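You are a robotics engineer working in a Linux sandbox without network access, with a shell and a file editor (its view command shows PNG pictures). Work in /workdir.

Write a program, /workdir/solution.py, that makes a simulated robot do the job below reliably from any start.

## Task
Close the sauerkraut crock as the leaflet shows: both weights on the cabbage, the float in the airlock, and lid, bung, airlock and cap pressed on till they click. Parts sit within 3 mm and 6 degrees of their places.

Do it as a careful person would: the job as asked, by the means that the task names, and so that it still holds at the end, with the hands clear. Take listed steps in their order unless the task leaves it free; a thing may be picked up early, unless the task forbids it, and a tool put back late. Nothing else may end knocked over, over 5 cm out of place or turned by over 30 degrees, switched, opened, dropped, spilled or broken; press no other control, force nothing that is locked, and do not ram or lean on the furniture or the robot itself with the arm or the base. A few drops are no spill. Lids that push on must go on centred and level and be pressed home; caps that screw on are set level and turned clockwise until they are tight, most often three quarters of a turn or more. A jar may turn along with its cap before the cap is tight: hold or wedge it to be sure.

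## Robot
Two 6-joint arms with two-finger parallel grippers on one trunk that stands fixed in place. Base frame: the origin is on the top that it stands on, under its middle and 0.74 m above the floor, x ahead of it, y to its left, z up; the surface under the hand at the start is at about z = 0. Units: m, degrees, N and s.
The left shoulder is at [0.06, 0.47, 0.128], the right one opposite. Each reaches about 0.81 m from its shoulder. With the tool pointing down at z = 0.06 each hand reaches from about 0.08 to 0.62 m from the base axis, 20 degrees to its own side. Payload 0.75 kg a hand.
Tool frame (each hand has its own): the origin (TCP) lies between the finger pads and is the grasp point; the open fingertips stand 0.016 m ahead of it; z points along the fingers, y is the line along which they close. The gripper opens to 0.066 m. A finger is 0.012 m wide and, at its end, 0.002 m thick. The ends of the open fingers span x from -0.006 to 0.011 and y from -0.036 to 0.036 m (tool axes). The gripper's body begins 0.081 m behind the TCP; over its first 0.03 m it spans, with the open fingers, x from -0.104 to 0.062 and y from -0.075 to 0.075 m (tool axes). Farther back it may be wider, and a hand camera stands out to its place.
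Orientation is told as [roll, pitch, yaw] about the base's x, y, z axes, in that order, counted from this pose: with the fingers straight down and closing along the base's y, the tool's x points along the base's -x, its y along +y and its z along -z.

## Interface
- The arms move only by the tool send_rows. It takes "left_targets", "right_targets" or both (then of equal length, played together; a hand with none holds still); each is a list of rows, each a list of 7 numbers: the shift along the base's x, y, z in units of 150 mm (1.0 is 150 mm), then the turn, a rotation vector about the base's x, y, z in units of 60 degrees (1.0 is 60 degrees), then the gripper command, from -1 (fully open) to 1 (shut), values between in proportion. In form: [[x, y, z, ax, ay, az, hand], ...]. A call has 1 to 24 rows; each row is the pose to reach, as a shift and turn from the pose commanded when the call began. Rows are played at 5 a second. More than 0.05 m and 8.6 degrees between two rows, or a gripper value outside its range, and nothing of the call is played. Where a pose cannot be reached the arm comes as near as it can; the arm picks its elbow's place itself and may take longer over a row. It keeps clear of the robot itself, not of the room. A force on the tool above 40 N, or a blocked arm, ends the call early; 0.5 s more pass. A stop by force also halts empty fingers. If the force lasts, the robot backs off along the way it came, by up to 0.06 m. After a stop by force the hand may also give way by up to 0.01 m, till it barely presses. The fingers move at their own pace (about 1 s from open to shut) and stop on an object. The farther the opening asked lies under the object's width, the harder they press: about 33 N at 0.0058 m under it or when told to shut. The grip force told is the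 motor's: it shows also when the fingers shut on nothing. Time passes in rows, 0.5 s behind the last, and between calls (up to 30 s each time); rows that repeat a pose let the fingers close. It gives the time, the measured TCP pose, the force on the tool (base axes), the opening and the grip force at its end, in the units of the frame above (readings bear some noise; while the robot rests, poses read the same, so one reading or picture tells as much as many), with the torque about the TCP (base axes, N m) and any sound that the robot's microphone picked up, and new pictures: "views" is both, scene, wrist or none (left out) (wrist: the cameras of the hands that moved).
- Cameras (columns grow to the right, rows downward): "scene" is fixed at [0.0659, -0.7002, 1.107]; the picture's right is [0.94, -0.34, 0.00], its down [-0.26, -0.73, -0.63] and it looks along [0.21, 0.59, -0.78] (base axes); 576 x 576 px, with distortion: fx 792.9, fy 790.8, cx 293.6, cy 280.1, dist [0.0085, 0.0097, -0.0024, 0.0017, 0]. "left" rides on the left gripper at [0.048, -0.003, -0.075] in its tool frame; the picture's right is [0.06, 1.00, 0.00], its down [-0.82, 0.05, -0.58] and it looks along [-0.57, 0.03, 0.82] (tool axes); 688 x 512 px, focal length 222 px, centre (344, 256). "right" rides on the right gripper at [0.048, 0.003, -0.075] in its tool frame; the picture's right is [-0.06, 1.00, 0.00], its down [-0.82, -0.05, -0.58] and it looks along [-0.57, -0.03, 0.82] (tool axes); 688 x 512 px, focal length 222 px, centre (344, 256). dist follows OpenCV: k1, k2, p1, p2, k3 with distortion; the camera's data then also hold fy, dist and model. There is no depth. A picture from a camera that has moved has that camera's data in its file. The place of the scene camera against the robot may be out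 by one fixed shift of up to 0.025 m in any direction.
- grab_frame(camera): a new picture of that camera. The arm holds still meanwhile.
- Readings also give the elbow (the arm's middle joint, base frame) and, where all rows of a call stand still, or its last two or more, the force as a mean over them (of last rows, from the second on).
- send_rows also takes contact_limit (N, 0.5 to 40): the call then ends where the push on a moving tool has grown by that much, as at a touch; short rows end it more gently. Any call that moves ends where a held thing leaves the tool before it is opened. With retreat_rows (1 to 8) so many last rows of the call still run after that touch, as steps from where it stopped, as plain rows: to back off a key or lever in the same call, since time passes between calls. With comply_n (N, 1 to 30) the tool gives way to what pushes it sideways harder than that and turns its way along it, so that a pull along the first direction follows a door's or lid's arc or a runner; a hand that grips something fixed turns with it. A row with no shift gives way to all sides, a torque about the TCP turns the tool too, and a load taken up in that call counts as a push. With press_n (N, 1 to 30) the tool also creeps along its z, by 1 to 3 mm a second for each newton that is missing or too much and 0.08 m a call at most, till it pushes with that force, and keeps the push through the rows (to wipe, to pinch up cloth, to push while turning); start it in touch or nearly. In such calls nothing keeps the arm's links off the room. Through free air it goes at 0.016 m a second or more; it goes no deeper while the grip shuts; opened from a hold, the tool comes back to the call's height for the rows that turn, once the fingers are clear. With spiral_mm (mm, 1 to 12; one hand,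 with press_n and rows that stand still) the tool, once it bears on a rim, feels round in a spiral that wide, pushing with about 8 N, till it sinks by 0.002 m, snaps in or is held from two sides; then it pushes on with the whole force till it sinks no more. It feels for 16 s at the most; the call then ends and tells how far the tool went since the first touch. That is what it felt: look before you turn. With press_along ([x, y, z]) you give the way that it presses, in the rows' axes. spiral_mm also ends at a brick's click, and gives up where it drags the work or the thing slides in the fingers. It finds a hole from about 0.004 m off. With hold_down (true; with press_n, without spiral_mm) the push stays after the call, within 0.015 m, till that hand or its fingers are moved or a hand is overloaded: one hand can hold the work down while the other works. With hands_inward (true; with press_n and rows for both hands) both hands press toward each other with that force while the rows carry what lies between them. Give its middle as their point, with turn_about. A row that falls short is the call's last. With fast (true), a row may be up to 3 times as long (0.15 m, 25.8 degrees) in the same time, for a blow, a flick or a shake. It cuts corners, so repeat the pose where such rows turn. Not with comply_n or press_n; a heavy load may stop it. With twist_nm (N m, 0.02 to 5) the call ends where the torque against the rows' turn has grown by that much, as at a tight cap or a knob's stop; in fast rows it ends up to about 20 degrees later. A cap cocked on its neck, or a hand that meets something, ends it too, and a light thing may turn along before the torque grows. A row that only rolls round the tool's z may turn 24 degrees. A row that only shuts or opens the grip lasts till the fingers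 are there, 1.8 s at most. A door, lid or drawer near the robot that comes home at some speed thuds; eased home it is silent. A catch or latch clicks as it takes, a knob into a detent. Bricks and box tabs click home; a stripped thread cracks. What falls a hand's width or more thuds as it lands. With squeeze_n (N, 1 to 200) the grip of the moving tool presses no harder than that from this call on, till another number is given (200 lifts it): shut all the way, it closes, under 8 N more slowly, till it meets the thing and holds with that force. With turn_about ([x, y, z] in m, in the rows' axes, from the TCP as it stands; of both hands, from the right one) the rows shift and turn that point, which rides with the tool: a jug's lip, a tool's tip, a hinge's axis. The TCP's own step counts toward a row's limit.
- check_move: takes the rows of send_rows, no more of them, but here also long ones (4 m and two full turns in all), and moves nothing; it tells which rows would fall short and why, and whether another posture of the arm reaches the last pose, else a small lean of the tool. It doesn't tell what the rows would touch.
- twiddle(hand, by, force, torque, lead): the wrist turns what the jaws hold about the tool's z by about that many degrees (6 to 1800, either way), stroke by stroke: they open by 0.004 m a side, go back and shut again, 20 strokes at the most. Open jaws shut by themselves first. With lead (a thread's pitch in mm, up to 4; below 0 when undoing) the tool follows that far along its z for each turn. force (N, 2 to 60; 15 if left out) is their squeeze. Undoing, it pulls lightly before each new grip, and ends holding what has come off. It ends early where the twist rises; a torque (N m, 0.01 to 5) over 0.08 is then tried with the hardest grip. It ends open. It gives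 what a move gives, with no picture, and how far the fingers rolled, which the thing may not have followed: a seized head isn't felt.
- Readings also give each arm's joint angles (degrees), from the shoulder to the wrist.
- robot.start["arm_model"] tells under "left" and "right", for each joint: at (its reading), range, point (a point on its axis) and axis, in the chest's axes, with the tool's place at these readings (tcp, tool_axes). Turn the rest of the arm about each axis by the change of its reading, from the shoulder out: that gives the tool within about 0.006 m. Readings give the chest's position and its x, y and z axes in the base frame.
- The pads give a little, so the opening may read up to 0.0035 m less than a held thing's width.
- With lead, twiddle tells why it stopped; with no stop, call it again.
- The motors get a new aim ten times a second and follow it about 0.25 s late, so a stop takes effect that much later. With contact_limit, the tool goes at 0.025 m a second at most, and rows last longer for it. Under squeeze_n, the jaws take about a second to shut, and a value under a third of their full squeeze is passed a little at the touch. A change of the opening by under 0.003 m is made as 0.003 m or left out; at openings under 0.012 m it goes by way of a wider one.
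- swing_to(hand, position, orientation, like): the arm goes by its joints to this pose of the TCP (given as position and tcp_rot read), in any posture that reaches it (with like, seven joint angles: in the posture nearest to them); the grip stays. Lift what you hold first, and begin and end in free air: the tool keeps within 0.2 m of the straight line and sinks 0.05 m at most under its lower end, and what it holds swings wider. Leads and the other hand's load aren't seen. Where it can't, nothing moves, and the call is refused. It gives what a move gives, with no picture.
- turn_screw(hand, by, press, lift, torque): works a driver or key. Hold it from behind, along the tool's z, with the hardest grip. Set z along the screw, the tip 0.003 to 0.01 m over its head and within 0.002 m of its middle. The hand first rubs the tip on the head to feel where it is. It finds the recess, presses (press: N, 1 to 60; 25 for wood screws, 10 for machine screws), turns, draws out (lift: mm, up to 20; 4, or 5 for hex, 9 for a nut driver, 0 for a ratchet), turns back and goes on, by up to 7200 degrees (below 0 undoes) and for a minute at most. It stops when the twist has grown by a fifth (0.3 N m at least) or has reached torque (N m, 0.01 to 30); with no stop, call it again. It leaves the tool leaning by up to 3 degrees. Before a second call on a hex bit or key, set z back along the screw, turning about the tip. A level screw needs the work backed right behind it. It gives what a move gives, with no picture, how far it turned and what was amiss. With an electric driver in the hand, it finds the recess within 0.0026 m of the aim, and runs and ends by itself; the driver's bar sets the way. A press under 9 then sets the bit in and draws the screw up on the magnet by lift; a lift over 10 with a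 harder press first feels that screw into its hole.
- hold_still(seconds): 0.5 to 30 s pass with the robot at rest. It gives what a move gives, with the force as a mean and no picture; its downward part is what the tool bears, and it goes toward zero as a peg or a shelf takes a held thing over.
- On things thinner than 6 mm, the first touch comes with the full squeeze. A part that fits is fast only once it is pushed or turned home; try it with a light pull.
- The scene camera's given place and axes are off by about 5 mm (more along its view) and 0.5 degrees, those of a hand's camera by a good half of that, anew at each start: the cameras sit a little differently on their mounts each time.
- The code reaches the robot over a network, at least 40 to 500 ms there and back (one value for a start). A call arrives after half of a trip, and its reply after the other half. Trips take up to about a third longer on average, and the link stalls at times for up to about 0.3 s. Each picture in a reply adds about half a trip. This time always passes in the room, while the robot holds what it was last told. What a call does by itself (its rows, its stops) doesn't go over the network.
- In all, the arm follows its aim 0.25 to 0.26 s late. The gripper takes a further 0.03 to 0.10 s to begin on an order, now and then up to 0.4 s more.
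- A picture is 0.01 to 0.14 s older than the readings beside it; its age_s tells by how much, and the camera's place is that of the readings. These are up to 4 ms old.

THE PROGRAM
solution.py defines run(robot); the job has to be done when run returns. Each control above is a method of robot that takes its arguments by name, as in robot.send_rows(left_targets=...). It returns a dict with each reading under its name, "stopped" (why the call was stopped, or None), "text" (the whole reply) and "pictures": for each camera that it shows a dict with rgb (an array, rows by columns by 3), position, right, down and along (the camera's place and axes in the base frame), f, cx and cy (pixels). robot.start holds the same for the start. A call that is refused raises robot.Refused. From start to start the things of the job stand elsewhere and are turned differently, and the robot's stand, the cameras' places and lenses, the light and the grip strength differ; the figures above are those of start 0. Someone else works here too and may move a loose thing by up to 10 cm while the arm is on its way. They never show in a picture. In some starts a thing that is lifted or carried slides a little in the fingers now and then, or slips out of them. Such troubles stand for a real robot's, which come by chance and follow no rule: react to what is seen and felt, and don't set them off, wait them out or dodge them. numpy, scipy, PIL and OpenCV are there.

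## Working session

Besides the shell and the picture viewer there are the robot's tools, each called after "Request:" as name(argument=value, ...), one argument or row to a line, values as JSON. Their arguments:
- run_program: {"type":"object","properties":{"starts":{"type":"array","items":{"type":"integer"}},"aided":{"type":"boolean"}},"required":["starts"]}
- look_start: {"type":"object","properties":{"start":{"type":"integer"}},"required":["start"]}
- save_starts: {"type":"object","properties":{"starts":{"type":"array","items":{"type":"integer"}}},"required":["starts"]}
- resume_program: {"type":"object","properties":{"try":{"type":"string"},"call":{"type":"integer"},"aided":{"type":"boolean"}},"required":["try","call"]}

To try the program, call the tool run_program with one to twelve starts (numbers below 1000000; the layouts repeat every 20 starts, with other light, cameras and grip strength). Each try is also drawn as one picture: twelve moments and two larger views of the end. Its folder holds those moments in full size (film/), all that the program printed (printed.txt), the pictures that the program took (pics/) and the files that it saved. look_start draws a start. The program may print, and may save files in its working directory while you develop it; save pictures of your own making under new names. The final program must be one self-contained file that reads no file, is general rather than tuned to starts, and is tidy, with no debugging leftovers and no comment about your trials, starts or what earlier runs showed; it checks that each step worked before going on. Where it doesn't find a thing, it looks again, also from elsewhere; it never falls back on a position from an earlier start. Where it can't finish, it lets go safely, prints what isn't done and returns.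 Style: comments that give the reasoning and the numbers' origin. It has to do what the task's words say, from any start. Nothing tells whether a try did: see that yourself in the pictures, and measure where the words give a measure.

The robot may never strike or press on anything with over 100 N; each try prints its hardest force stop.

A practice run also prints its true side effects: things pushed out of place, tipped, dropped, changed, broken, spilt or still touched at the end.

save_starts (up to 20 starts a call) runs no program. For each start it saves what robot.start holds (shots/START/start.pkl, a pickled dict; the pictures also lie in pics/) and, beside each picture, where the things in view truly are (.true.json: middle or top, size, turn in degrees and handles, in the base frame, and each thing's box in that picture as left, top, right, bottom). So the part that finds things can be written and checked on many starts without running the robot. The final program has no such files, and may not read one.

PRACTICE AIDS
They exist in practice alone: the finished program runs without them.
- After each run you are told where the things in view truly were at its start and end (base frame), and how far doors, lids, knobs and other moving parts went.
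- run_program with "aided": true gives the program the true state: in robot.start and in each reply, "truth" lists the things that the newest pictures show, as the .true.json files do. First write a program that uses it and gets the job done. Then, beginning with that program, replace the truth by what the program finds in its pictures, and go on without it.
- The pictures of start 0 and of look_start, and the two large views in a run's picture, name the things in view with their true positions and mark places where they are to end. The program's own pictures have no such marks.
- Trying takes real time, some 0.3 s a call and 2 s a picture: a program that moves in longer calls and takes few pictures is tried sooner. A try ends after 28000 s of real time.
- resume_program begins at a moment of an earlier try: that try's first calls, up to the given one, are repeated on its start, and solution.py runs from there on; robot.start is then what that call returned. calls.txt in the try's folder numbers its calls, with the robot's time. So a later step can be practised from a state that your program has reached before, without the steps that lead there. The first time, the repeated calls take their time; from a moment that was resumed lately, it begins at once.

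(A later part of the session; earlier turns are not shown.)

```bash
cd /workdir/dev; cat w_log.py; cat ed.py lg.sh ov.py sv.py sn.py; cat t3.py; ls ../runs | tail -20; ls ../shots 2>/dev/null | head -50
```

```text
import pickle, time, traceback, builtins, sys
_LOG=open('detail.txt','w')
def print(*a):
    builtins.print(*a,file=_LOG,flush=True)
    s=' '.join(map(str,a))
    if not s.startswith((' ','[','==','survey')): builtins.print(s[:110] if 'Traceback' not in s else s)
np.set_printoptions(precision=1,suppress=True,linewidth=200)
NM={CROCK:'sauerkraut crock',WEIGHT:'crock weight',LID:'crock lid',BUNG:'rubber bung',CUP:'airlock cup',FLOAT:'airlock float',CAP:'airlock cap'}
def centre(shape,pose): return carry(pose,[0,.0315,.0153]) if shape is WEIGHT else carry(pose,shape.middle)
class Rec:
    def __init__(s,robot):
        s.r=robot;s.start=robot.start;s.Refused=robot.Refused;s.log=[];s.truth=[];s.last=robot.start;s.rec('start',{},robot.start)
    def rec(s,name,kw,rep):
        d={k:v for k,v in rep.items() if k!='pictures'}
        d['pictures']={c:dict(p) for c,p in rep.get('pictures',{}).items()}
        for c,p in d['pictures'].items(): p['rgb']=cv2.imencode('.png',np.ascontiguousarray(p['rgb'][...,::-1]),[cv2.IMWRITE_PNG_COMPRESSION,1])[1]
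        s.log.append((name,kw,d))
        if 'time_s' in rep: s.last=rep
        if rep.get('truth') and d['pictures']:
            names={t['name'] for t in rep['truth']};s.truth=rep['truth']+[t for t in s.truth if t['name'] not in names]
        ex=[l for l in rep['text'].split('\n') if name!='grab_frame' and name!='start' and not l.startswith(('left_','right_','time_s','chest','left joints','right joints','truth','stops so far','head pan','stopped in'))]
        if ex or rep.get('stopped'): print(f'  [{len(s.log)-1}] {name}:',rep.get('stopped'),ex)
    def __getattr__(s,name):
        def f(**kw):
            rep=getattr(s.r,name)(**kw);s.rec(name,kw,rep);return rep
        return f
    def err(s,shape,pose):
        if shape.name=='crock': shape=CROCK
        c=centre(shape,pose);T=[t for t in s.truth if t['name']==NM[shape]]
        if not T: return ''
        t=min(T,key=lambda t:norm(c-t['centre']));return f"err{(c-t['centre'])*1e3} tilt {lean_of(pose)/DEG:.1f}/{t['tilt']}"
    def save(s): pickle.dump(s.log,open('log.pkl','wb'))
def fmt(tw): return f'{tw[:3]*1e3}mm {tw[3:]/DEG}deg'
_look=Job.look
def look(self,arm,*wanted):
    before=arm.in_hand;R=self.robot
    try: return _look(self,arm,*wanted)
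    finally:
        s=f'[{len(R.log)-1}] t{R.last["time_s"]:.0f} look {arm.side[0]} gap {arm.gap*1e3:.1f}'
        for p in wanted: s+=f' | {p.shape.name} {R.err(p.shape,p.pose)} sup {LAST.get(p) and round(LAST[p].support,2)}'
        if arm.load: s+=f' | held {arm.load.shape.name} {R.err(arm.load.shape,arm.tool@arm.in_hand)} sup {self._sup:.2f} slid {fmt(to_twist(inv(before)@arm.in_hand))}'
        print(s)
Job.look=look
LAST={}
_take=Job.take
def take(self,plan):
    print('== take',plan.part.shape.name,plan.arm.side,round(plan.cost,1),'lean',round(lean_of(plan.part.pose@plan.grasp@TOOL_DOWN)/DEG),'at',np.round(plan.part.middle*1e3),'to',np.round(plan.goal[:3,3]*1e3));_take(self,plan)
Job.take=take
_sits=Job.sits
def sits(self,part,step,w):
    r=_sits(self,part,step,w)
    if part.pose[2,3]>.05: print('   sits',part.shape.name,r,fmt(between(self.on_axis(step.seat),part.pose)))
    return r
Job.sits=sits
_refit=Job.refit_load
def refit(self,arm,view):
    self._sup=0;r=_refit(self,arm,view);self._sup=r.support;return r
Job.refit_load=refit
_glide=Arm.glide
def glide(self,tool,*a,**k):
    _glide(self,tool,*a,**k)
    if norm(between(tool,self.tool)[:3])>.008: print(f'   glide miss {fmt(between(tool,self.tool))} F{self.force}')
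Arm.glide=glide
_lower=Arm.lower
def lower(self,tool,spot,*a,**k):
    n=len(self.robot.log);tr=[];_s=self.send
    def send(*aa,**kk):
        r=_s(*aa,**kk);tr.append(between(tool@shift(spot),self.tool@shift(spot))[:3]*1e3);return r
    self.send=send;m0=between(tool@shift(spot),self.tool@shift(spot))
    try: r=_lower(self,tool,spot,*a,**k)
    finally: del self.send
    print(f'   lower {r*1e3:.1f} from {m0[:3]*1e3} via',*tr,f'ang {between(tool,self.tool)[3:]/DEG} F{self.force}');return r
Arm.lower=lower
_press=Arm.press
def press(self,spot,*a,**k):
    t0=self.tool@shift(spot);_s=self.send
    def send(*aa,**kk):
        r=_s(*aa,**kk);print(f'     press {fmt(between(t0,self.tool@shift(spot)))} F{self.force} gap {self.gap*1e3:.1f}');return r
    self.send=send
    try: return _press(self,spot,*a,**k)
    finally: del self.send
Arm.press=press
def report(job):
    for p in job.world.parts: print('  ',p.shape.name,np.round(p.middle*1e3),len(p.sightings),job.robot.err(p.shape,p.pose))
    e=job.world.errors;sd=np.sqrt(np.diag(job.world.covariance))
    for s in SIDES:
        i=UNKNOWNS[s];print('  ',s,'dq',np.round(e[i][:6]/DEG,2).tolist(),'sd',np.round(sd[i][:6]/DEG,2).tolist(),'mount',fmt(e[i][6:12]),'base',e[i][12:]*1e3,round(job.world.seat_support[s],2))
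STATES={}
_update=World.update
def update(self,view,parts):
    r=_update(self,view,parts);LAST.update(r)
    if hasattr(view,'call'): STATES[view.call]=dict(side=view.side,pose=view.pose,tool=view.tool,gap=view.gap,masked=np.packbits(view.masked),things=[(p.shape.name+(str(round(p.shape.height*1e3)) if p.shape.name=='crock' else ''),p.pose,r.get(p) and (r[p].support,r[p].seen)) for p in self.parts],carried=[(s.name,p) for s,p in view.carried])
    return r
World.update=update
_view_of=Job.view_of
def view_of(self,arm,picture):
    v=_view_of(self,arm,picture);v.call=(len(self.robot.log)-1,arm.side);return v
Job.view_of=view_of
_save=Rec.save
def save(s): _save(s);pickle.dump(STATES,open('states.pkl','wb'))
Rec.save=save

_survey=Job.survey
def survey(self):
    t=time.process_time();_survey(self);print('survey cpu',round(time.process_time()-t),self.robot.last['time_s']);report(self)
Job.survey=survey
_relocate=Job.relocate
def relocate(self,part,pose):
    print('   relocate',part.shape.name,fmt(between(part.pose,pose)));_relocate(self,part,pose)
Job.relocate=relocate
_search=Job.search
def search(self,*a,**k):
    n=len(self.robot.log);p=_search(self,*a,**k);print(f'   found [{n}..{len(self.robot.log)-1}]',p.shape.name,'level' if p.level else 'askew',np.round(p.middle*1e3),self.robot.err(p.shape,p.pose));return p
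Job.search=search
_push=Job.push_home
def push_home(self,part,step):
    print('== push',part.shape.name);builtins.print('push',part.shape.name);_push(self,part,step)
Job.push_home=push_home
_aside=Job.set_aside
def set_aside(self,arm,places):
    print('== aside',arm.load.shape.name);builtins.print('aside',arm.load.shape.name);_aside(self,arm,places)
Job.set_aside=set_aside
_insert=Job.insert
def insert(self,arm,step,goal):
    t=goal@inv(arm.in_hand);print('== insert',step.shape.name,'at',round(goal[2,3]*1e3,1),'q',np.round(self.world.joints(arm.side,t)[0]/DEG),'lean',round(lean_of(t@TOOL_DOWN)/DEG));_insert(self,arm,step,goal)
Job.insert=insert
SNAPS=[]
def snapshot(job):
    import io
    names={id(v):k for k,v in globals().items() if isinstance(v,(Turned,HalfDisc)) or k in('FOUND','NUDGED','ASKEW')};names[id(job.robot)]='robot'
    class P(pickle.Pickler):
        def persistent_id(s,o): return names.get(id(o))
    b=io.BytesIO()
    P(b).dump(dict(world=vars(job.world)|dict(parts=[vars(p) for p in job.world.parts],past=[]),arms=[{k:(vars(v) if k=='load' and v else v) for k,v in vars(a).items() if k not in('world',)} for a in job.arms],
        crock=job.world.parts.index(job.crock) if job.crock in job.world.parts else None,fitted=[job.world.parts.index(p) if p in job.world.parts else None for p in job.fitted],shunned=job.planner.shunned))
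    return b.getvalue()
_attempt=Job.attempt
def attempt(self,step,tries):
    sh=self.crock.shape;self.crock.shape=CROCK
    try: SNAPS.append((len(self.robot.log)-1,snapshot(self)))
    except Exception as e: print('   snapshot',repr(e))
    self.crock.shape=sh;return _attempt(self,step,tries)
Job.attempt=attempt
_save2=Rec.save
def save2(s): _save2(s);pickle.dump(SNAPS,open('snaps.pkl','wb'))
Rec.save=save2
_run=run
def run(robot):
    R=Rec(robot)
    try:
        _run(R);print('END cpu',round(time.process_time()),'t',R.last['time_s'],'calls',len(R.log))
    except Exception: print(traceback.format_exc())
    finally: R.save()
def sub(f,a,b):
    f='/workdir/dev/'+f;s=open(f).read();assert s.count(a)==1,(f,a,s.count(a));open(f,'w').write(s.replace(a,b))
def between(f,a,b,new):
    f='/workdir/dev/'+f;s=open(f).read();i=s.index(a);j=s.index(b,i);open(f,'w').write(s[:i]+new+s[j:])
#!/bin/bash
# lg.sh RUN_START [from-regex] [lines]
d=$(ls -d /workdir/runs/$1* | head -1); f=$d/detail.txt; [ -f $f ] || f=$d/printed.txt
grep -v -e "None \['stops so far[^']*'\]" -e "None \['head pan[^']*'\]" $f | sed -e "s/, 'stops so far[^']*'//" -e 's/  */ /g' -e 's/\[ /[/g' | awk -v pat="${2:-.}" 'f||$0~pat{f=1;print}' | head -${3:-400} | cut -c1-${4:-210}
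# python3 ov.py RUN calls cols scale [x0 y0 x1 y1]   overlay of the believed state
from tl import *
import os
SH={s.name:s for s in NM}
_s=CROCK;SH['crock135']=CROCK
for _t in STEPS:
    if _t.push: _s=_s.topped(_t.shape,_t.seat);SH['crock%d'%round(_s.height*1e3)]=_s
def states(run):
    f=glob.glob(f'/workdir/runs/{run}*')[0]+'/states.pkl'
    return pickle.load(open(f if os.path.exists(f) else '/workdir/tmp/rp/states.pkl','rb'))
def getview(L,S,i):
    k=[k for k in S if k[0]==i][0];st=S[k];v=View(st['side'],L[i][2]['pictures'][st['side']],st['gap']);v.pose,v.tool=st['pose'],st['tool']
    v.masked=np.unpackbits(st['masked']).reshape(512,688)>0;v.carried=[(SH[n],p) for n,p in st['carried']]
    return v,[(SH[n],p) for n,p,_ in st['things']]+v.carried
if __name__=='__main__':
    L=eng.loadlog(sys.argv[1]);S=states(sys.argv[1]);sc=float(sys.argv[4]);ims=[];ids=sys.argv[2].split(',')
    for i in ids:
        raw=i.endswith('r');i=int(i.rstrip('r'))
        if any(k[0]==i for k in S): v,th=getview(L,S,i);im=draw(v,[] if raw else th,sc)
        else: im=cv2.resize(list(L[i][2]['pictures'].values())[0]['rgb'][::-1,::-1,::-1],None,fx=sc,fy=sc,interpolation=cv2.INTER_CUBIC)
        if len(sys.argv)>5: x0,y0,x1,y1=[int(int(a)*sc) for a in sys.argv[5:9]];im=im[y0:y1,x0:x1]
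        ims.append(im)
    cv2.imwrite('/workdir/tmp/m.png',mont(ims,int(sys.argv[3]),ids))
# offline survey from a run's logged pictures
from tl import *
class Stub:
    class Refused(Exception): pass
def survey(run,L=None):
    L=L or eng.loadlog(run);r=Stub();r.start=L[0][2];job=Job(r);pics=[(i,l[2]) for i,l in enumerate(L) if l[0]=='grab_frame']
    state={'i':0};job.views=[]
    def picture(arm):
        i,rep=pics[state['i']];state['i']+=1
        last=[l[2] for l in L[:i] if 'left_position' in l[2]][-1]
        for a in job.arms: a.read(last)
        v=job.view_of(arm,rep['pictures'][arm.side]);v.call=i;job.views.append(v);return v
    job.picture=picture;job.travel=lambda *a:None
    job.survey();T=[]
    for l in L[:pics[state['i']-1][0]+1]:
        for t in l[2].get('truth') or []:
            if not any(u['name']==t['name'] and norm(np.subtract(u['centre'],t['centre']))<.005 for u in T): T.append(t)
    job.truth=T;job.L=L;return job
if __name__=='__main__':
    job=survey(sys.argv[1])
    for p in job.world.parts: print(p.shape.name,p.middle,len(p.sightings),terr(p.shape,p.pose,job.truth))
from tl import *
import io
class Stub:
    class Refused(Exception): pass
def snaps(run): return pickle.load(open(glob.glob(f'/workdir/runs/{run}*')[0]+'/snaps.pkl','rb'))
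def load(run,k=-1):
    call,b=snaps(run)[k]
    class U(pickle.Unpickler):
        def persistent_load(s,n): return None if n=='robot' else getattr(sol,n)
    d=U(io.BytesIO(b)).load();job=Job.__new__(Job);w=job.world=World();vars(w).update(d['world'])
    def part(v): p=Part.__new__(Part);vars(p).update(v);return p
    w.parts=[part(v) for v in w.parts];job.arms=[]
    for a in d['arms']:
        arm=Arm.__new__(Arm);vars(arm).update(a);arm.world=w;arm.load=arm.load and part(arm.load);job.arms.append(arm)
    job.planner=Planner(w,job.arms);job.planner.shunned=d['shunned'];job.crock=w.parts[d['crock']]
    job.fitted=[w.parts[i] if i is not None else Part(CAP,np.eye(4),FOUND) for i in d['fitted']]
    for st in STEPS[:len(job.fitted)]:
        if st.push: job.crock.shape=job.crock.shape.topped(st.shape,st.seat)
    job.call=call;return job
def roommap(job):
    w=job.world;im=np.zeros(w.room.shape+(3,),np.uint8);im[w.watched]=(60,60,60);im[w.bare]=(200,200,200);im[w.room<0]=(0,0,255)
    im=cv2.resize(im,None,fx=5,fy=5,interpolation=cv2.INTER_NEAREST)
    for p in w.parts:
        i,j=((p.middle-TABLE[0,0])[:2]/CELL*5+2.5).astype(int);cv2.circle(im,(j,i),int(p.shape.radius/CELL*5),(255,0,0),1)
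    return np.ascontiguousarray(im[::-1,::-1])
from tl import *
class Rb: pass
def layout(s):
    d=pickle.load(open(f'../shots/{s}/start.pkl','rb'));T=[]
    for c in('scene','left','right'):
        for t in json.load(open(f'../shots/{s}/pics/000_{c}.true.json'))['things']:
            if not any(u['name']==t['name'] and norm(np.subtract(u['centre'],t['centre']))<.005 for u in T): T.append(t)
    w=World();r=Rb();r.start=d;arms=[Arm(r,w,s) for s in SIDES];inv_nm={v:k for k,v in NM.items()}
    for t in T:
        if t['name'] in inv_nm:
            sh=inv_nm[t['name']];p=turn(2,(t['yaw']+(180 if sh is CUP else 0))*DEG)@RESTS[sh][0]
            p=shift((np.array(t['centre'])-centre(sh,p))*[1,1,0])@p;w.parts.append(Part(sh,p,FOUND))
    return w,arms,T
if __name__=='__main__':
  for s in range(20):
    w,arms,T=layout(s);pl=Planner(w,arms);c=[p for p in w.parts if p.shape is CROCK][0];line=f'{s} crock {c.pose[:2,3]} ';t0=time.time()
    for sh,z in((WEIGHT,.098),(LID,.127),(BUNG,.149),(CUP,.153),(FLOAT,.21),(CAP,.217)):
        for p in [p for p in w.parts if p.shape is sh]:
            goals=raised(c.pose,z)@(SPINS[::2] if sh is WEIGHT else np.eye(4)[None])
            b=min(pl.options(p,p.pose,goals),key=lambda x:x.cost)
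            line+=f'| {sh.name[:3]} '+(f'{b.arm.side[0]} {b.cost:.1f} {lean_of(p.pose@b.grasp@TOOL_DOWN)/DEG:.0f}/{lean_of(b.goal@b.grasp@TOOL_DOWN)/DEG:.0f} ' if b.arm else f'NONE{p.pose[:2,3]} ')
    print(line,round(time.time()-t0,1))
011_start4
012_start4
013_start4
014_start4
015_start4
016_start0
016_start1
016_start2
016_start4
017_start4
018_start1
018_start2
018_start4
018_start7
019_start0
019_start1
019_start3
019_start5
019_start6
019_start7
0
1
10
11
12
13
14
15
16
17
18
19
2
3
4
5
6
7
8
9
```

```bash
cd /workdir/dev; cat eng.py | head -80; ./lg.sh 019_start6 "" 400 220 | head -250
```

```text
import pickle, glob, json, numpy as np, cv2
from scipy.spatial.transform import Rotation as Rot
from scipy.optimize import least_squares
from scipy.ndimage import gaussian_filter1d
np.set_printoptions(precision=4,suppress=True,linewidth=170)
R0=np.diag([-1.,1,-1])
def rv(v): return Rot.from_rotvec(v).as_matrix()
def logr(R): return Rot.from_matrix(R).as_rotvec()
def eul(r): return Rot.from_euler('xyz',r,degrees=True).as_matrix()@R0
def T(R,p):
    M=np.eye(4);M[:3,:3]=R;M[:3,3]=p;return M
inv=np.linalg.inv
def ap(M,P): return P@M[:3,:3].T+M[:3,3]
def loadlog(run):
    L=pickle.load(open(glob.glob(f'/workdir/runs/{run}*/log.pkl')[0],'rb'))
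    for n,kw,d in L:
        for c,p in d['pictures'].items(): p['rgb']=cv2.imdecode(p['rgb'],1)[...,::-1].copy()
    return L
class View:
    def __init__(s,p):
        s.rgb=p['rgb'];s.img=p['rgb'].astype(np.float32);s.f=p['f'];s.fy=p.get('fy',p['f']);s.c=np.array([p['cx'],p['cy']])-0.5
        R=np.array([p['right'],p['down'],p['along']]).T;u,_,vt=np.linalg.svd(R);s.pose=T(u@vt,p['position'])
        s.dist=p.get('dist')
        s.dark=cv2.dilate((cv2.GaussianBlur(s.img,(0,0),1).max(2)<55).astype(np.uint8),np.ones((7,7)))
    def proj(s,Pc):
        x=Pc[...,:2]/np.maximum(Pc[...,2:],1e-3)
        if s.dist is not None:
            k1,k2,p1,p2,k3=s.dist;r2=np.minimum((x**2).sum(-1,keepdims=True),4);a,b=x[...,:1],x[...,1:]
            x=x*(1+k1*r2+k2*r2**2)+np.concatenate([2*p1*a*b+p2*(r2+2*a*a),p1*(r2+2*b*b)+2*p2*a*b],-1)
        return x*[s.f,s.fy]+s.c
def circ(r,z,n,a0=0,a1=2*np.pi,c=(0,0)):
    a=a0+(np.arange(n)+.5)*(a1-a0)/n
    return np.c_[c[0]+r*np.cos(a),c[1]+r*np.sin(a),np.full(n,z)],np.c_[-np.sin(a),np.cos(a),0*a]
def line(a,b,n):
    a,b=np.array(a,float),np.array(b,float);t=(np.arange(n)[:,None]+.5)/n
    return a+t*(b-a),np.tile((b-a)/np.linalg.norm(b-a),(n,1))
def sil(r,z0,z1,eye,n):
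    d=np.hypot(*eye[:2]);a=np.arctan2(eye[1],eye[0]);b=np.arccos(min(r/d,1))
    return [line([r*np.cos(a+s*b),r*np.sin(a+s*b),z0],[r*np.cos(a+s*b),r*np.sin(a+s*b),z1],n) for s in(-1,1)]
D=dict(cR=.078,cH=.135,cr=.064,cl=.125,cb=.075,cz=.09,
 lR=.078,lH=.036,l1=.02,l0=.008,lc=.021,lh=.013,lp=.063,
 bR=.018,bH=.026,b0=.014,bp=.0125,bh=.0055,
 fR=.0115,fH=.036,kR=.022,kH=.016,
 uR=.0185,uH=.077,u0=.022,us=.005,ui=.0165,
 wR=.062,wc=.002,wt=.015,wH=.031,wl=.023,ww=.006,wy=.027)
def model(name,d,eye):
    """edges, inside"""
    def rev(solids,circles,cyl):
        E=[circ(r,z,int(24+r*900)) for r,z in circles]
        for r,z0,z1 in cyl: E+=sil(r,z0,z1,eye,int(3+(z1-z0)*200))
        def ins(P,m=3e-4):
            r=np.hypot(P[...,0],P[...,1]);z=P[...,2]
            return np.any([(r>a+m*(a>0)-1e-9)&(r<b-m)&(z>z0+m)&(z<z1-m) for a,b,z0,z1 in solids],0)
        return E,ins
    g=type('o',(),d)
    if name=='sauerkraut crock':
        return rev([(g.cr,g.cR,g.cl,g.cH),(g.cr,g.cb,0,g.cl+.001),(0,g.cr+.001,0,g.cz)],[(g.cR,g.cH),(g.cr,g.cH),(g.cR,g.cl),(g.cr,g.cz)],[(g.cb,0.02,.11)])
    if name=='crock lid':
        return rev([(g.lh,g.lR,g.l0,g.l1),(g.lh,g.lc,0,g.lH),(g.lh,g.lp,0,g.l1)],[(g.lR,g.l1),(g.lR,g.l0),(g.lc,g.lH),(g.lh,g.lH),(g.lc,g.l1)],[(g.lc,g.l1,g.lH)])
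    if name=='rubber bung':
        return rev([(g.bh,g.bR,g.b0,g.bH),(g.bh,g.bp,0,g.bH)],[(g.bR,g.bH),(g.bR,g.b0),(g.bh,g.bH),(g.bp,0)],[(g.bR,g.b0,g.bH)])
    if name=='airlock float':
        return rev([(0,g.fR,0,g.fH)],[(g.fR,g.fH),(g.fR,0)],[(g.fR,0,g.fH)])
    if name=='airlock cap':
        return rev([(0,g.kR,0,g.kH)],[(g.kR,g.kH),(g.kR,0)],[(g.kR,0,g.kH)])
    if name=='airlock cup':
        return rev([(g.ui,g.uR,g.u0,g.uH),(0,g.uR,g.u0,g.u0+.003),(0,g.us,0,g.u0+.002)],[(g.uR,g.uH),(g.uR,g.u0)],[(g.uR,g.u0,g.uH),(g.us,0.003,g.u0)])
    if name=='crock weight':
        a=np.arcsin(g.wc/g.wR);h=g.wR*np.cos(a);E=[]
        for z in(g.wt,0): E+=[circ(g.wR,z,40,a,np.pi-a),line([-h,g.wc,z],[h,g.wc,z],26)]
        c=[(-g.wl,g.wy-g.ww),(g.wl,g.wy-g.ww),(g.wl,g.wy+g.ww),(-g.wl,g.wy+g.ww)]
        for i in range(4): E.append(line([*c[i],g.wH],[*c[(i+1)%4],g.wH],3 if i%2 else 10))
        def ins(P,m=3e-4):
            x,y,z=P[...,0],P[...,1],P[...,2]
            return (np.hypot(x,y)<g.wR-m)&(y>g.wc+m)&(z>m)&(z<g.wt-m)|(abs(x)<g.wl-m)&(abs(y-g.wy)<g.ww-m)&(z>m)&(z<g.wH-m)
        return E,ins
def pose_of(t,d=D):
    c=np.array(t['centre']);Rz=rv([0,0,np.radians(t['yaw'])]);n=t['name']
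    if n=='airlock cup' and t['tilt']>80:
        R=Rz@rv([0,-np.pi/2,0]);c[2]=d['uR'];return T(R,c-R[:,2]*d['uH']/2)
survey cpu 11 88.6
 crock [198. -113. 68.] 13 err[0.9 1.6 -0.3] tilt 0.3/0
 lid [506. -94. 19.] 10 err[1.8 5.7 1.3] tilt 0.4/0
 weight [259. 131. 7.] 13 err[-1.1 3. -1. ] tilt 0.4/0
 weight [396. 298. 8.] 11 err[-2.8 4.5 -0.7] tilt 0.2/0
 cap [268. -403. 7.] 7 err[5.9 1.3 -0.6] tilt 0.1/0
 bung [409. 152. 13.] 10 err[-1.3 5.4 0. ] tilt 0.2/0
 float [212. 299. 17.] 9 err[-3.9 2.8 -1. ] tilt 0.6/0
 airlock [352. -4. 19.] 11 err[1. 4.1 -0.4] tilt 90.0/90
 left dq [-0.16, 0.11, -0.32, 2.64, 2.14, 0.35] sd [0.16, 0.08, 0.13, 0.03, 0.1, 0.4] mount [-0.6 0.6 -1.8]mm [0.1 0.2 0. ]deg base [0.2 -0.3 -0.2] 0.97
 right dq [0.15, -0.13, -0.27, 1.31, -1.09, -2.1] sd [0.16, 0.07, 0.12, 0.02, 0.09, 0.4] mount [-0.2 0.6 -0.1]mm [-0.1 0. -0. ]deg base [0.1 -0.2 0.9] 1.0
== take weight left 2.2 lean 20 at [259. 131. 7.] to [198. -113. 98.]
[36] t108 look l gap 36.0 | weight err[-1. 2.8 -1. ] tilt 0.4/0 sup 0.97
[38] t110 look l gap 36.0 | weight err[-0.9 2.6 -1. ] tilt 0.4/0 sup 0.95
 lower 0.3 from [0.1 -0.3 29.2] via [-0.6 1.4 18.5] [-1.1 1.6 8.9] [1. -1.7 3.9] [0.3 -0.8 3.2] [-0.3 -0.3 1.6] [-0.5 -0.4 0.3] ang [0.1 0. 0.1] F[0. -1.2 4.8]
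[48] t124 look l gap 13.6 | held weight err[-2.2 2.2 -1.1] tilt 1.3/0 sup 0.89 slid [-0. -0. -0.2]mm [0. 0.1 -0.1]deg
== insert weight at 98.2 q [-79. 38. 53. -3. 68. 0.] lean 19
[51] t133 look l gap 13.6 | crock err[1.1 1.3 -0.4] tilt 0.3/0 sup 0.83 | held weight err[1. 2.3 -2.2] tilt 2.8/4 sup 0.86 slid [-0. 0. -0.1]mm [0. 0.1 -0.1]deg
 lower -4.6 from [-1.4 7.4 11.3] via [-0.2 4.5 13.6] [-0.6 -1.7 12.2] [-0.1 0.1 -4.6] ang [0.9 0.5 -0.2] F[3.8 -18.5 1.9]
[55] t138 look l gap 13.6 | crock err[1.1 1.4 -0.4] tilt 0.3/0 sup 0.92 | held weight err[1.3 2.5 -1.8] tilt 0.9/2 sup 0.88 slid [0.1 0. 0. ]mm [-0. 0.1 -0.1]deg
 lower -0.5 from [0.4 0.2 14.6] via [-0.2 1.2 8. ] [-0.1 -1. 7.9] [-0.7 1.5 -3. ] [-1.1 1. -1.2] [-0.5 -1.3 1.6] [-0.6 -1.1 1.1] [1.3 0. 0.7] [-0.2 0.7 -0.5] ang [0.3 -0.4 0.1] F[3.7 -17.7 0.7]
 lower 0.4 from [1.6 1.1 24.5] via [1.6 0.5 19.5] [0.3 0. 15.8] [0.2 0.2 7.5] [-1.9 -0.2 -0.3] [-0.8 1.4 -0. ] [-0.8 2. 0.4] ang [0.5 -0.2 -0. ] F[-0.5 5.6 -6. ]
[73] t164 look l gap 66.0 | weight err[1.6 0.8 -0.9] tilt 0.2/0 sup 0.87
 sits weight True [-0.4 1.4 -0.3]mm [-0.2 0. 100.8]deg
== take weight left 2.7 lean 20 at [396. 297. 7.] to [198. -114. 98.]
[77] t175 look l gap 36.0 | weight err[-2.4 3.7 -0.8] tilt 0.3/0 sup 0.99
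[79] t178 look l gap 36.0 | weight err[-12.4 -92.3 -0.8] tilt 0.3/0 sup None
Setback: the weight isn't where it was
 found [83..86] weight level [405. 394. 8.] err[-3.7 4. -0.5] tilt 0.1/0
== take weight left 2.7 lean 20 at [405. 394. 8.] to [198. -114. 98.]
[90] t203 look l gap 36.0 | weight err[-3.8 4.4 -0.7] tilt 0.2/0 sup 0.98
[92] t205 look l gap 36.0 | weight err[-3.8 4.6 -0.8] tilt 0.4/0 sup 0.94
 lower 0.2 from [-0.7 -3.1 30.1] via [-1.2 -1.6 21.9] [0.4 -0.2 11.8] [0.5 0.5 4.2] [0.1 0.6 1.4] [0.4 -0.2 0.2] ang [-0.4 0.5 -0.2] F[0.1 -0.9 9.2]
[101] t218 look l gap 13.6 | held weight err[-4.2 3.9 -0.5] tilt 1.2/0 sup 0.91 slid [-0. 0. -0.1]mm [0. -0.1 0. ]deg
== insert weight at 98.1 q [-73. 39. 51. -5. 69. 6.] lean 19
[104] t227 look l gap 13.6 | crock err[1.1 1.4 -0.4] tilt 0.3/0 sup 0.94 | held weight err[0.2 2.2 -1.5] tilt 2.1/4 sup 0.73 slid [0.5 -0.2 0.1]mm [0. 0. -0.1]deg
 lower -0.2 from [1. 8.9 11.9] via [-0.3 3.8 12.5] [1.1 0.3 5.1] [0.9 0.4 2.7] [-0.6 0.3 -0.2] ang [0.1 0.1 -0.3] F[4.7 -16.4 2.6]
[109] t234 look l gap 13.6 | crock err[1.1 1.4 -0.4] tilt 0.3/0 sup 0.93 | held weight err[0.6 2.4 -0.5] tilt 0.2/2 sup 0.81 slid [-0.3 0. 0. ]mm [0. 0.1 -0. ]deg
 lower 0.8 from [-0.3 0.7 19. ] via [-1. 0.4 11.1] [-0.5 0.6 6. ] [-0.3 -0.1 1.5] [-0.6 -0.2 0.8] ang [0.5 -0.1 0.1] F[4.7 -14.6 1.2]
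 lower 0.6 from [-2.7 -0.6 25.8] via [1.2 0.1 21.8] [0.8 0.9 12.9] [0.1 0.9 4. ] [0.9 -0.7 3. ] [0.8 -0.3 0.6] ang [0.2 0.2 0.2] F[4.5 -17. 0.3]
[122] t254 look l gap 66.0 | weight err[1.1 2.2 -0.9] tilt 0.1/0 sup 0.86
 sits weight True [1.2 0. -0.3]mm [-0. 0.1 -79.5]deg
== take lid right 0.7 lean 20 at [506. -95. 20.] to [198. -114. 127.]
[127] t268 look r gap 66.0 | lid err[1.6 5.2 1.9] tilt 0.5/0 sup 0.98
[129] t270 look r gap 66.0 | lid err[1.5 5.2 2. ] tilt 0.5/0 sup 0.98
 lower 0.7 from [-0.3 -0.4 29.8] via [-0.1 -1.1 18.2] [-0.2 -1.1 12.6] [0.3 -0.7 3.8] [-0.3 -0.3 0.7] ang [-0. 0.1 0.1] F[1.5 1.7 2.5]
[137] t282 look r gap 45.2 | held lid err[1.5 5.5 1.9] tilt 0.4/0 sup 0.92 slid [0.1 0.1 -0. ]mm [0.2 -0.2 0. ]deg
== insert lid at 127.2 q [69. -6. 112. -1. 57. 0.] lean 19
[139] t286 look r gap 45.2 | crock err[1. 1.4 -0.3] tilt 0.4/0 sup 0.96 | held lid err[1.3 3.7 1.5] tilt 0.7/1 sup 0.93 slid [-0. -0. -0.]mm [-0. 0. -0.]deg
[141] t289 look r gap 45.2 | held lid err[1.1 2. 0.5] tilt 0.3/0 sup 0.94 slid [-0. -0. 0.]mm [-0. 0. 0.]deg
 lower -0.4 from [-0.4 -1.5 30.3] via [0.3 -1.3 24.6] [-0.1 -0.9 17.2] [-0.6 0.2 7.2] [-0.3 -0. 2.1] [-0.2 0.6 -0.4] ang [-0.3 -0.3 -0.3] F[1.9 1.8 0.5]
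[147] t297 look r gap 45.2 | held lid err[1.2 2. -0. ] tilt 0.4/0 sup 0.94 slid [0. 0. -0.]mm [0. 0. -0.]deg
 lower -0.6 from [-0.3 0.3 12.3] via [-0.1 -0.2 9.7] [1.1 0.8 2.9] [0.1 -0. -0.6] ang [-0.3 0.1 -0.1] F[-0.8 2. 1.7]
 lower 1.6 from [0.1 -0. 1.9] via [0.4 0.6 1.6] [0.5 0.7 1.6] ang [0.2 -0.1 -0.2] F[-0.4 3.7 5.6]
 press [0.2 0.1 -0.1]mm [-0. -0.1 0.4]deg F[-0.5 3.1 10.5] gap 45.2
 press [0.1 -0.2 -0.3]mm [0.2 -0.1 0.3]deg F[0.6 4.2 13.1] gap 45.2
 press [-0.1 -0.5 -0.5]mm [0.1 0. 0.2]deg F[-0.5 0.2 15.2] gap 45.2
 [157] send_rows: None ['heard: snap']
 press [-0.4 -0.3 -1.3]mm [0.1 -0.1 0.6]deg F[-0.7 2.5 21.6] gap 45.0
 press [-0.5 -0.2 -1.3]mm [0.1 -0.1 0.6]deg F[0.4 1.3 7.7] gap 45.0
[162] t320 look r gap 66.0 | crock err[1.1 1.5 -0.3] tilt 0.3/0 sup 0.9
== take bung left 2.5 lean 30 at [409. 152. 13.] to [198. -113. 149.]
[166] t332 look l gap 60.0 | bung err[-1.4 4.6 0.5] tilt 0.2/0 sup 0.84
[168] t334 look l gap 60.0 | bung err[-1.4 4.7 0.5] tilt 0.2/0 sup 0.8
 lower -0.8 from [-0.6 2.1 28.2] via [-0.1 1.2 19.4] [-0.1 0.1 16.7] [0.1 -0.5 7.1] [-0.7 -0.1 1.9] [-1.4 1.7 -1.4] [-0.6 0.3 -0.8] ang [0.1 0.2 0.2] F[-1. 0.1 1.5]
[178] t350 look l gap 34.0 | held bung err[-0.6 3.2 0.8] tilt 0.0/0 sup 0.67 slid [0.2 -0.2 -0.1]mm [-0.1 -0.1 -0. ]deg
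== insert bung at 149.1 q [-78. 28. 63. 2. 57. -10.] lean 30
[180] t356 look l gap 34.0 | crock err[1. 1.8 -0.3] tilt 0.3/0 sup 0.87 | held bung err[1.3 0.2 -0.9] tilt 0.5/0 sup 0.66 slid [0.2 -0.2 -0.1]mm [-0.1 -0. 0. ]deg
 lower 0.6 from [6.1 -2.6 21.9] via [-0.5 -0.5 17. ] [-1. -0.2 11.9] [-1.4 0.5 0.4] [-0.4 0.2 0.6] ang [0.7 -0.3 0. ] F[2.3 -9.1 2.5]
[185] t362 look l gap 35.2 | crock err[0.9 1.7 -0.2] tilt 0.4/0 sup 0.9 | held bung err[0.7 1. -0.1] tilt 0.7/1 sup 0.72 slid [-1. 0.7 0.7]mm [-0.1 0. -0. ]deg
 lower -0.4 from [-0.6 1.3 20.1] via [-1.1 1.1 12.6] [0.1 0.1 6.7] [-0.1 0.1 2.2] [-0. -0.3 -0.4] ang [-0.1 -0.8 -0.1] F[4. -11.8 2.5]
 lower 1.2 from [-0. -0.3 2.1] via [-0.2 -0. 1.6] [-0.4 -0. 1.2] ang [-0.1 -0.7 -0.1] F[1.5 -12.7 1.9]
 press [-0.1 0.3 -0.2]mm [-0.4 0. 0.4]deg F[2. -8.6 2.1] gap 34.8
 press [-0.1 0.4 -0.1]mm [-0.4 0.1 0.3]deg F[1.6 -5.3 3.2] gap 34.8
 press [-0.1 0.3 -0.3]mm [-0.4 0.2 0.4]deg F[2. -16.7 12.5] gap 34.8
 press [-0.1 0.3 -0.4]mm [-0.5 0.2 0.4]deg F[3.9 -11.1 12.2] gap 34.8
 press [-0.1 0.3 -0.5]mm [-0.5 0.2 0.4]deg F[3.7 -15.1 19.3] gap 34.8
 press [-0. 0.7 -0.8]mm [-0.5 0.4 0.5]deg F[1.1 -3.3 16.5] gap 34.8
 [199] send_rows: None ['heard: snap']
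 press [0. -0.1 -2.3]mm [-0.6 0.5 0.4]deg F[4.5 -14.4 23.8] gap 34.8
 press [-0.1 0.1 -2. ]mm [-0.6 0.3 0.5]deg F[1.2 -2. -5.7] gap 34.8
[204] t390 look l gap 65.8 | crock err[0.9 2.2 -0.3] tilt 0.3/0 sup 0.92
== take airlock right 4.8 lean 30 at [352. -4. 19.] to [197. -113. 153.]
[209] t406 look r gap 60.0 | airlock err[0.7 3.4 0.3] tilt 89.7/90 sup 1.0
[211] t407 look r gap 60.0 | airlock err[0.7 3.4 0.4] tilt 89.7/90 sup 0.99
 lower 0.4 from [-1.5 0.6 28.9] via [-1.4 -0.1 17.1] [0.1 0.5 10.2] [-0.2 -0.2 3.3] [0.1 -0.7 0.4] ang [-0.6 -0.2 -0. ] F[-0.5 -1.6 2.3]
[219] t420 look r gap 36.2 | held airlock err[0.7 3.8 0.5] tilt 89.6/90 sup 0.93 slid [0. -0.1 -0.1]mm [-0. 0. 0.]deg
== insert airlock at 153.1 q [43. 17. 92. 52. 104. 63.] lean 60
[223] t432 look r gap 36.2 | crock err[1. 1.8 -0.4] tilt 0.3/0 sup 0.9 | held airlock err[1. 2. 1.] tilt 1.7/2 sup 0.95 slid [-0.1 -0.2 0.2]mm [-0.1 -0. 0. ]deg
 lower 0.7 from [4.3 0.1 33.5] via [-1. -1.8 24.5] [-0.2 -0.9 15.1] [-0.2 -0.8 6.1] [0.6 0.1 2.3] [0.3 -0. 1.5] [0.5 0.3 0.7] ang [-0.1 -0.4 -0. ] F[4.5 4.3 1.2]
[230] t441 look r gap 36.2 | crock err[1. 1.8 -0.5] tilt 0.3/0 sup 0.89 | held airlock err[0.7 2.1 1. ] tilt 0.4/0 sup 0.95 slid [-0.1 -0. 0. ]mm [-0. 0. -0.]deg
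 lower 0.8 from [0.5 0.3 19.5] via [-0.1 0.2 12.3] [-0. 0.1 6.1] [-0.4 0. 1.9] [-0.1 0.2 0.8] ang [0.1 0.1 0.2] F[0.3 1. 2.5]
 lower 2.0 from [-0.2 0.3 10.8] via [0.4 0.6 3.6] [0.2 0.6 2.4] [-0.1 0.5 2.4] [-0.4 0.4 2. ] ang [0.6 0.6 -0.1] F[2.1 2.2 8.6]
 press [-0.1 -0.5 0.2]mm [0.2 -0.2 -0. ]deg F[1.7 3. 16.7] gap 35.8
 [241] send_rows: None ['heard: snap']
 press [-0.3 -0.4 -0.9]mm [-0. -1.1 0. ]deg F[1.1 7.8 21.3] gap 35.8
 press [-0.1 -0.2 -0.9]mm [-0. -0.6 -0.1]deg F[1.3 2.4 8.1] gap 35.8
[246] t466 look r gap 65.8 | crock err[2. 1.6 -0.4] tilt 0.2/0 sup 0.97
== take float left 3.4 lean 38 at [212. 298. 17.] to [197. -113. 206.]
[251] t480 look l gap 49.8 | float err[-3.8 2.1 -1.4] tilt 1.0/0 sup 1.0
[253] t482 look l gap 49.8 | float err[-3.9 2.1 -1.4] tilt 1.0/0 sup 0.89
 lower -0.5 from [1.7 0.6 29.9] via [-0.2 -0.8 24.6] [-0.5 -0.1 15.8] [-0.1 -0.1 7.9] [0.2 -0.3 1.8] [-0.4 0.6 -0.5] ang [0.1 -0.3 0. ] F[0.2 0.4 2.8]
[262] t496 look l gap 22.4 | held float err[-4.9 5.2 -5.6] tilt 8.4/1 sup 0.90 slid [-2.1 5.1 -3.4]mm [6.5 3.6 0.1]deg
== aside float
[264] t498 look l gap 22.4 | held float err[-4. 2.6 -2.9] tilt 6.2/9 sup 0.91 slid [2.7 -3.4 4.4]mm [-4.3 -4.6 1.6]deg
 lower -0.8 from [2. -2.4 35.2] via [-0.3 0.1 26.8] [0.8 -0.8 20.6] [-0.2 0.9 13.8] [1.3 -1.1 5.1] [-0.3 0.6 1. ] [-0.2 0.2 -0.8] ang [0.3 0.3 0.2] F[-1.5 1.4 -0.9]
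[274] t514 look l gap 66.0 | float err[-3.5 1. -0.1] tilt 0.1/0 sup 1.0
== take float left 3.4 lean 38 at [180. 298. 18.] to [197. -113. 206.]
[277] t518 look l gap 50.0 | float err[-3.6 0.9 -0.1] tilt 0.2/0 sup 0.96
[279] t520 look l gap 50.0 | float err[-3.7 0.9 -0.1] tilt 0.3/0 sup 0.94
 lower -0.2 from [-1.9 0.5 31. ] via [-0.8 0.8 22.4] [-0.2 1.2 13.2] [0.4 -0. 3.4] [0.5 -0.3 1.5] [0.2 0.6 -0.2] ang [0.1 0.2 0.2] F[1.6 -1.4 3. ]
[288] t533 look l gap 22.2 | held float err[-3.5 2.6 -2.5] tilt 3.6/0 sup 0.91 slid [0.5 1.7 -0.3]mm [2.7 -0.3 1.1]deg
== insert float at 206.1 q [-74. 24. 60. -11. 60. -162.] lean 36
[292] t547 look l gap 22.2 | crock err[1.8 1.8 -0.3] tilt 0.3/0 sup 0.97 | held float err[-0.2 0.8 -4.9] tilt 2.2/6 sup 0.98 slid [-0.8 1.3 -2.8]mm [0.7 0.5 -0.1]deg
 lower -0.1 from [0.6 -3.6 9. ] via [-0.2 -1.6 9.1] [-1. 0.6 1.1] [0.2 -0.2 1.7] [0.2 -0.4 -0.1] ang [1.5 0.1 0.3] F[4.4 -13.3 5.8]
[297] t554 look l gap 22.2 | crock err[1.8 1.8 -0.3] tilt 0.3/0 sup 1.0 | held float err[-0.7 0.6 -5. ] tilt 1.5/5 sup 0.98 slid [0. 0. -0.]mm [0. -0. -0.]deg
 lower -1.0 from [0.1 -0.3 18.9] via [-0.2 0.5 11.8] [-0.1 0.8 6. ] [-0.3 0.2 3.9] [-0.9 0.4 -1. ] ang [1.2 -0.2 -0.2] F[4.4 -12.6 5.3]
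 lower -1.4 from [-0.9 0.5 11. ] via [-1. 0.2 3.7] [0.7 0.4 2.3] [0.5 0.6 -1.4] ang [0.7 -0.7 0. ] F[3.4 -12.3 3.4]
[308] t570 look l gap 66.0 | float err[0.5 2.2 0.2] tilt 0.1/0 sup 0.85
 sits float True [0.2 -0.1 0. ]mm [0.1 -0.1 150. ]deg
== take cap right 3.1 lean 15 at [268. -403. 7.] to [197. -113. 217.]
[313] t586 look r gap 65.8 | cap err[5.5 1.6 -0.8] tilt 0.3/0 sup 0.99
[315] t588 look r gap 65.8 | cap err[5.5 1.7 -0.7] tilt 0.5/0 sup 0.98
 lower 0.3 from [-0.4 -1. 31.3] via [-2.2 -0.2 23. ] [-0.8 -0.1 14.8] [0.2 1.1 10.9] [-0.8 0.5 4.2] [-1. 0.7 1.9] [-0.5 -0.2 0.3] ang [-0.1 -0.1 0.3] F[0.8 0.9 4.3]
[325] t603 look r gap 42.8 | held cap err[4.8 2.9 -0.1] tilt 0.8/1 sup 0.97 slid [0.1 0. -0.1]mm [-0. -0.1 0. ]deg
== insert cap at 217.3 q [67. -5. 96. 2. 76. -11.] lean 15
[328] t611 look r gap 42.8 | crock err[1.7 1.8 -0.3] tilt 0.4/0 sup 0.93 | held cap err[0.2 2.9 -1.3] tilt 0.6/1 sup 0.99 slid [0.1 -0. -0.1]mm [-0. -0. -0.]deg
 lower -1.3 from [3.3 -1.7 23.6] via [0.9 -0.8 14.7] [0. 0.4 6.1] [-0.8 -0.7 1.9] [-0.3 0.3 1.7] [-0.2 0.6 -1.3] ang [-0.2 -0.1 -0. ] F[2.8 4.3 2.2]
[334] t619 look r gap 42.8 | crock err[1.7 1.8 -0.3] tilt 0.4/0 sup 0.9 | held cap err[0.6 3.1 -1.3] tilt 0.2/1 sup 0.96 slid [0. -0. -0.]mm [-0. -0. -0.]deg
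 lower 0.6 from [-0.3 0.7 16.1] via [-0.9 -1.1 8.7] [0.2 -0.3 3.6] [0.5 -0.1 0.6] ang [-0. -0.4 -0. ] F[2.4 7.1 3. ]
 lower 1.1 from [0.4 -0.1 3.1] via [-0. 0.2 1.4] [0. 0.5 1.1] [-0.1 0.3 1.1] ang [0.5 -0.6 0. ] F[2.3 6.1 3.8]
 press [0.1 0.1 -0.1]mm [0.1 -0. -0. ]deg F[3.3 7. 8.5] gap 42.2
 press [0.1 0. -0.2]mm [0.1 -0. -0. ]deg F[2.7 6.1 10.7] gap 42.2
 press [0.1 -0.2 -0.2]mm [-0. -0.1 -0. ]deg F[1.3 2.7 11.1] gap 42.2
 press [0.3 -0.4 -0.4]mm [-0. -0.1 -0. ]deg F[1.9 6.7 17.8] gap 42.2
 [346] send_rows: None ['heard: snap']
 press [0.6 0.2 -1.3]mm [0.1 -0. -0. ]deg F[2.2 6.3 20. ] gap 42.2
 press [0.4 0.4 -1.3]mm [0. -0. -0.]deg F[1.6 1.5 -2.8] gap 42.2
[351] t646 look r gap 66.0 | crock err[2. 1.4 -0.4] tilt 0.4/0 sup 0.88
The crock is closed.
END cpu 32 t 650.8 calls 353
```

Request:
save_starts(
  starts=[200,201,202,203,204,205,206,207,208,209,210,211,212,213,214,215,216,217,218,219],
)

```text
shots/200: start.pkl, pics/000_scene.true.json, pics/000_right.true.json, pics/000_left.true.json
shots/201: start.pkl, pics/000_scene.true.json, pics/000_right.true.json, pics/000_left.true.json
shots/202: start.pkl, pics/000_scene.true.json, pics/000_right.true.json, pics/000_left.true.json
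shots/203: start.pkl, pics/000_scene.true.json, pics/000_right.true.json, pics/000_left.true.json
shots/204: start.pkl, pics/000_scene.true.json, pics/000_right.true.json, pics/000_left.true.json
shots/205: start.pkl, pics/000_scene.true.json, pics/000_right.true.json, pics/000_left.true.json
shots/206: start.pkl, pics/000_scene.true.json, pics/000_right.true.json, pics/000_left.true.json
shots/207: start.pkl, pics/000_scene.true.json, pics/000_right.true.json, pics/000_left.true.json
shots/208: start.pkl, pics/000_scene.true.json, pics/000_right.true.json, pics/000_left.true.json
shots/209: start.pkl, pics/000_scene.true.json, pics/000_right.true.json, pics/000_left.true.json
shots/210: start.pkl, pics/000_scene.true.json, pics/000_right.true.json, pics/000_left.true.json
shots/211: start.pkl, pics/000_scene.true.json, pics/000_right.true.json, pics/000_left.true.json
shots/212: start.pkl, pics/000_scene.true.json, pics/000_right.true.json, pics/000_left.true.json
shots/213: start.pkl, pics/000_scene.true.json, pics/000_right.true.json, pics/000_left.true.json
shots/214: start.pkl, pics/000_scene.true.json, pics/000_right.true.json, pics/000_left.true.json
shots/215: start.pkl, pics/000_scene.true.json, pics/000_right.true.json, pics/000_left.true.json
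shots/216: start.pkl, pics/000_scene.true.json, pics/000_right.true.json, pics/000_left.true.json
shots/217: start.pkl, pics/000_scene.true.json, pics/000_right.true.json, pics/000_left.true.json
shots/218: start.pkl, pics/000_scene.true.json, pics/000_right.true.json, pics/000_left.true.json
shots/219: start.pkl, pics/000_scene.true.json, pics/000_right.true.json, pics/000_left.true.json
```

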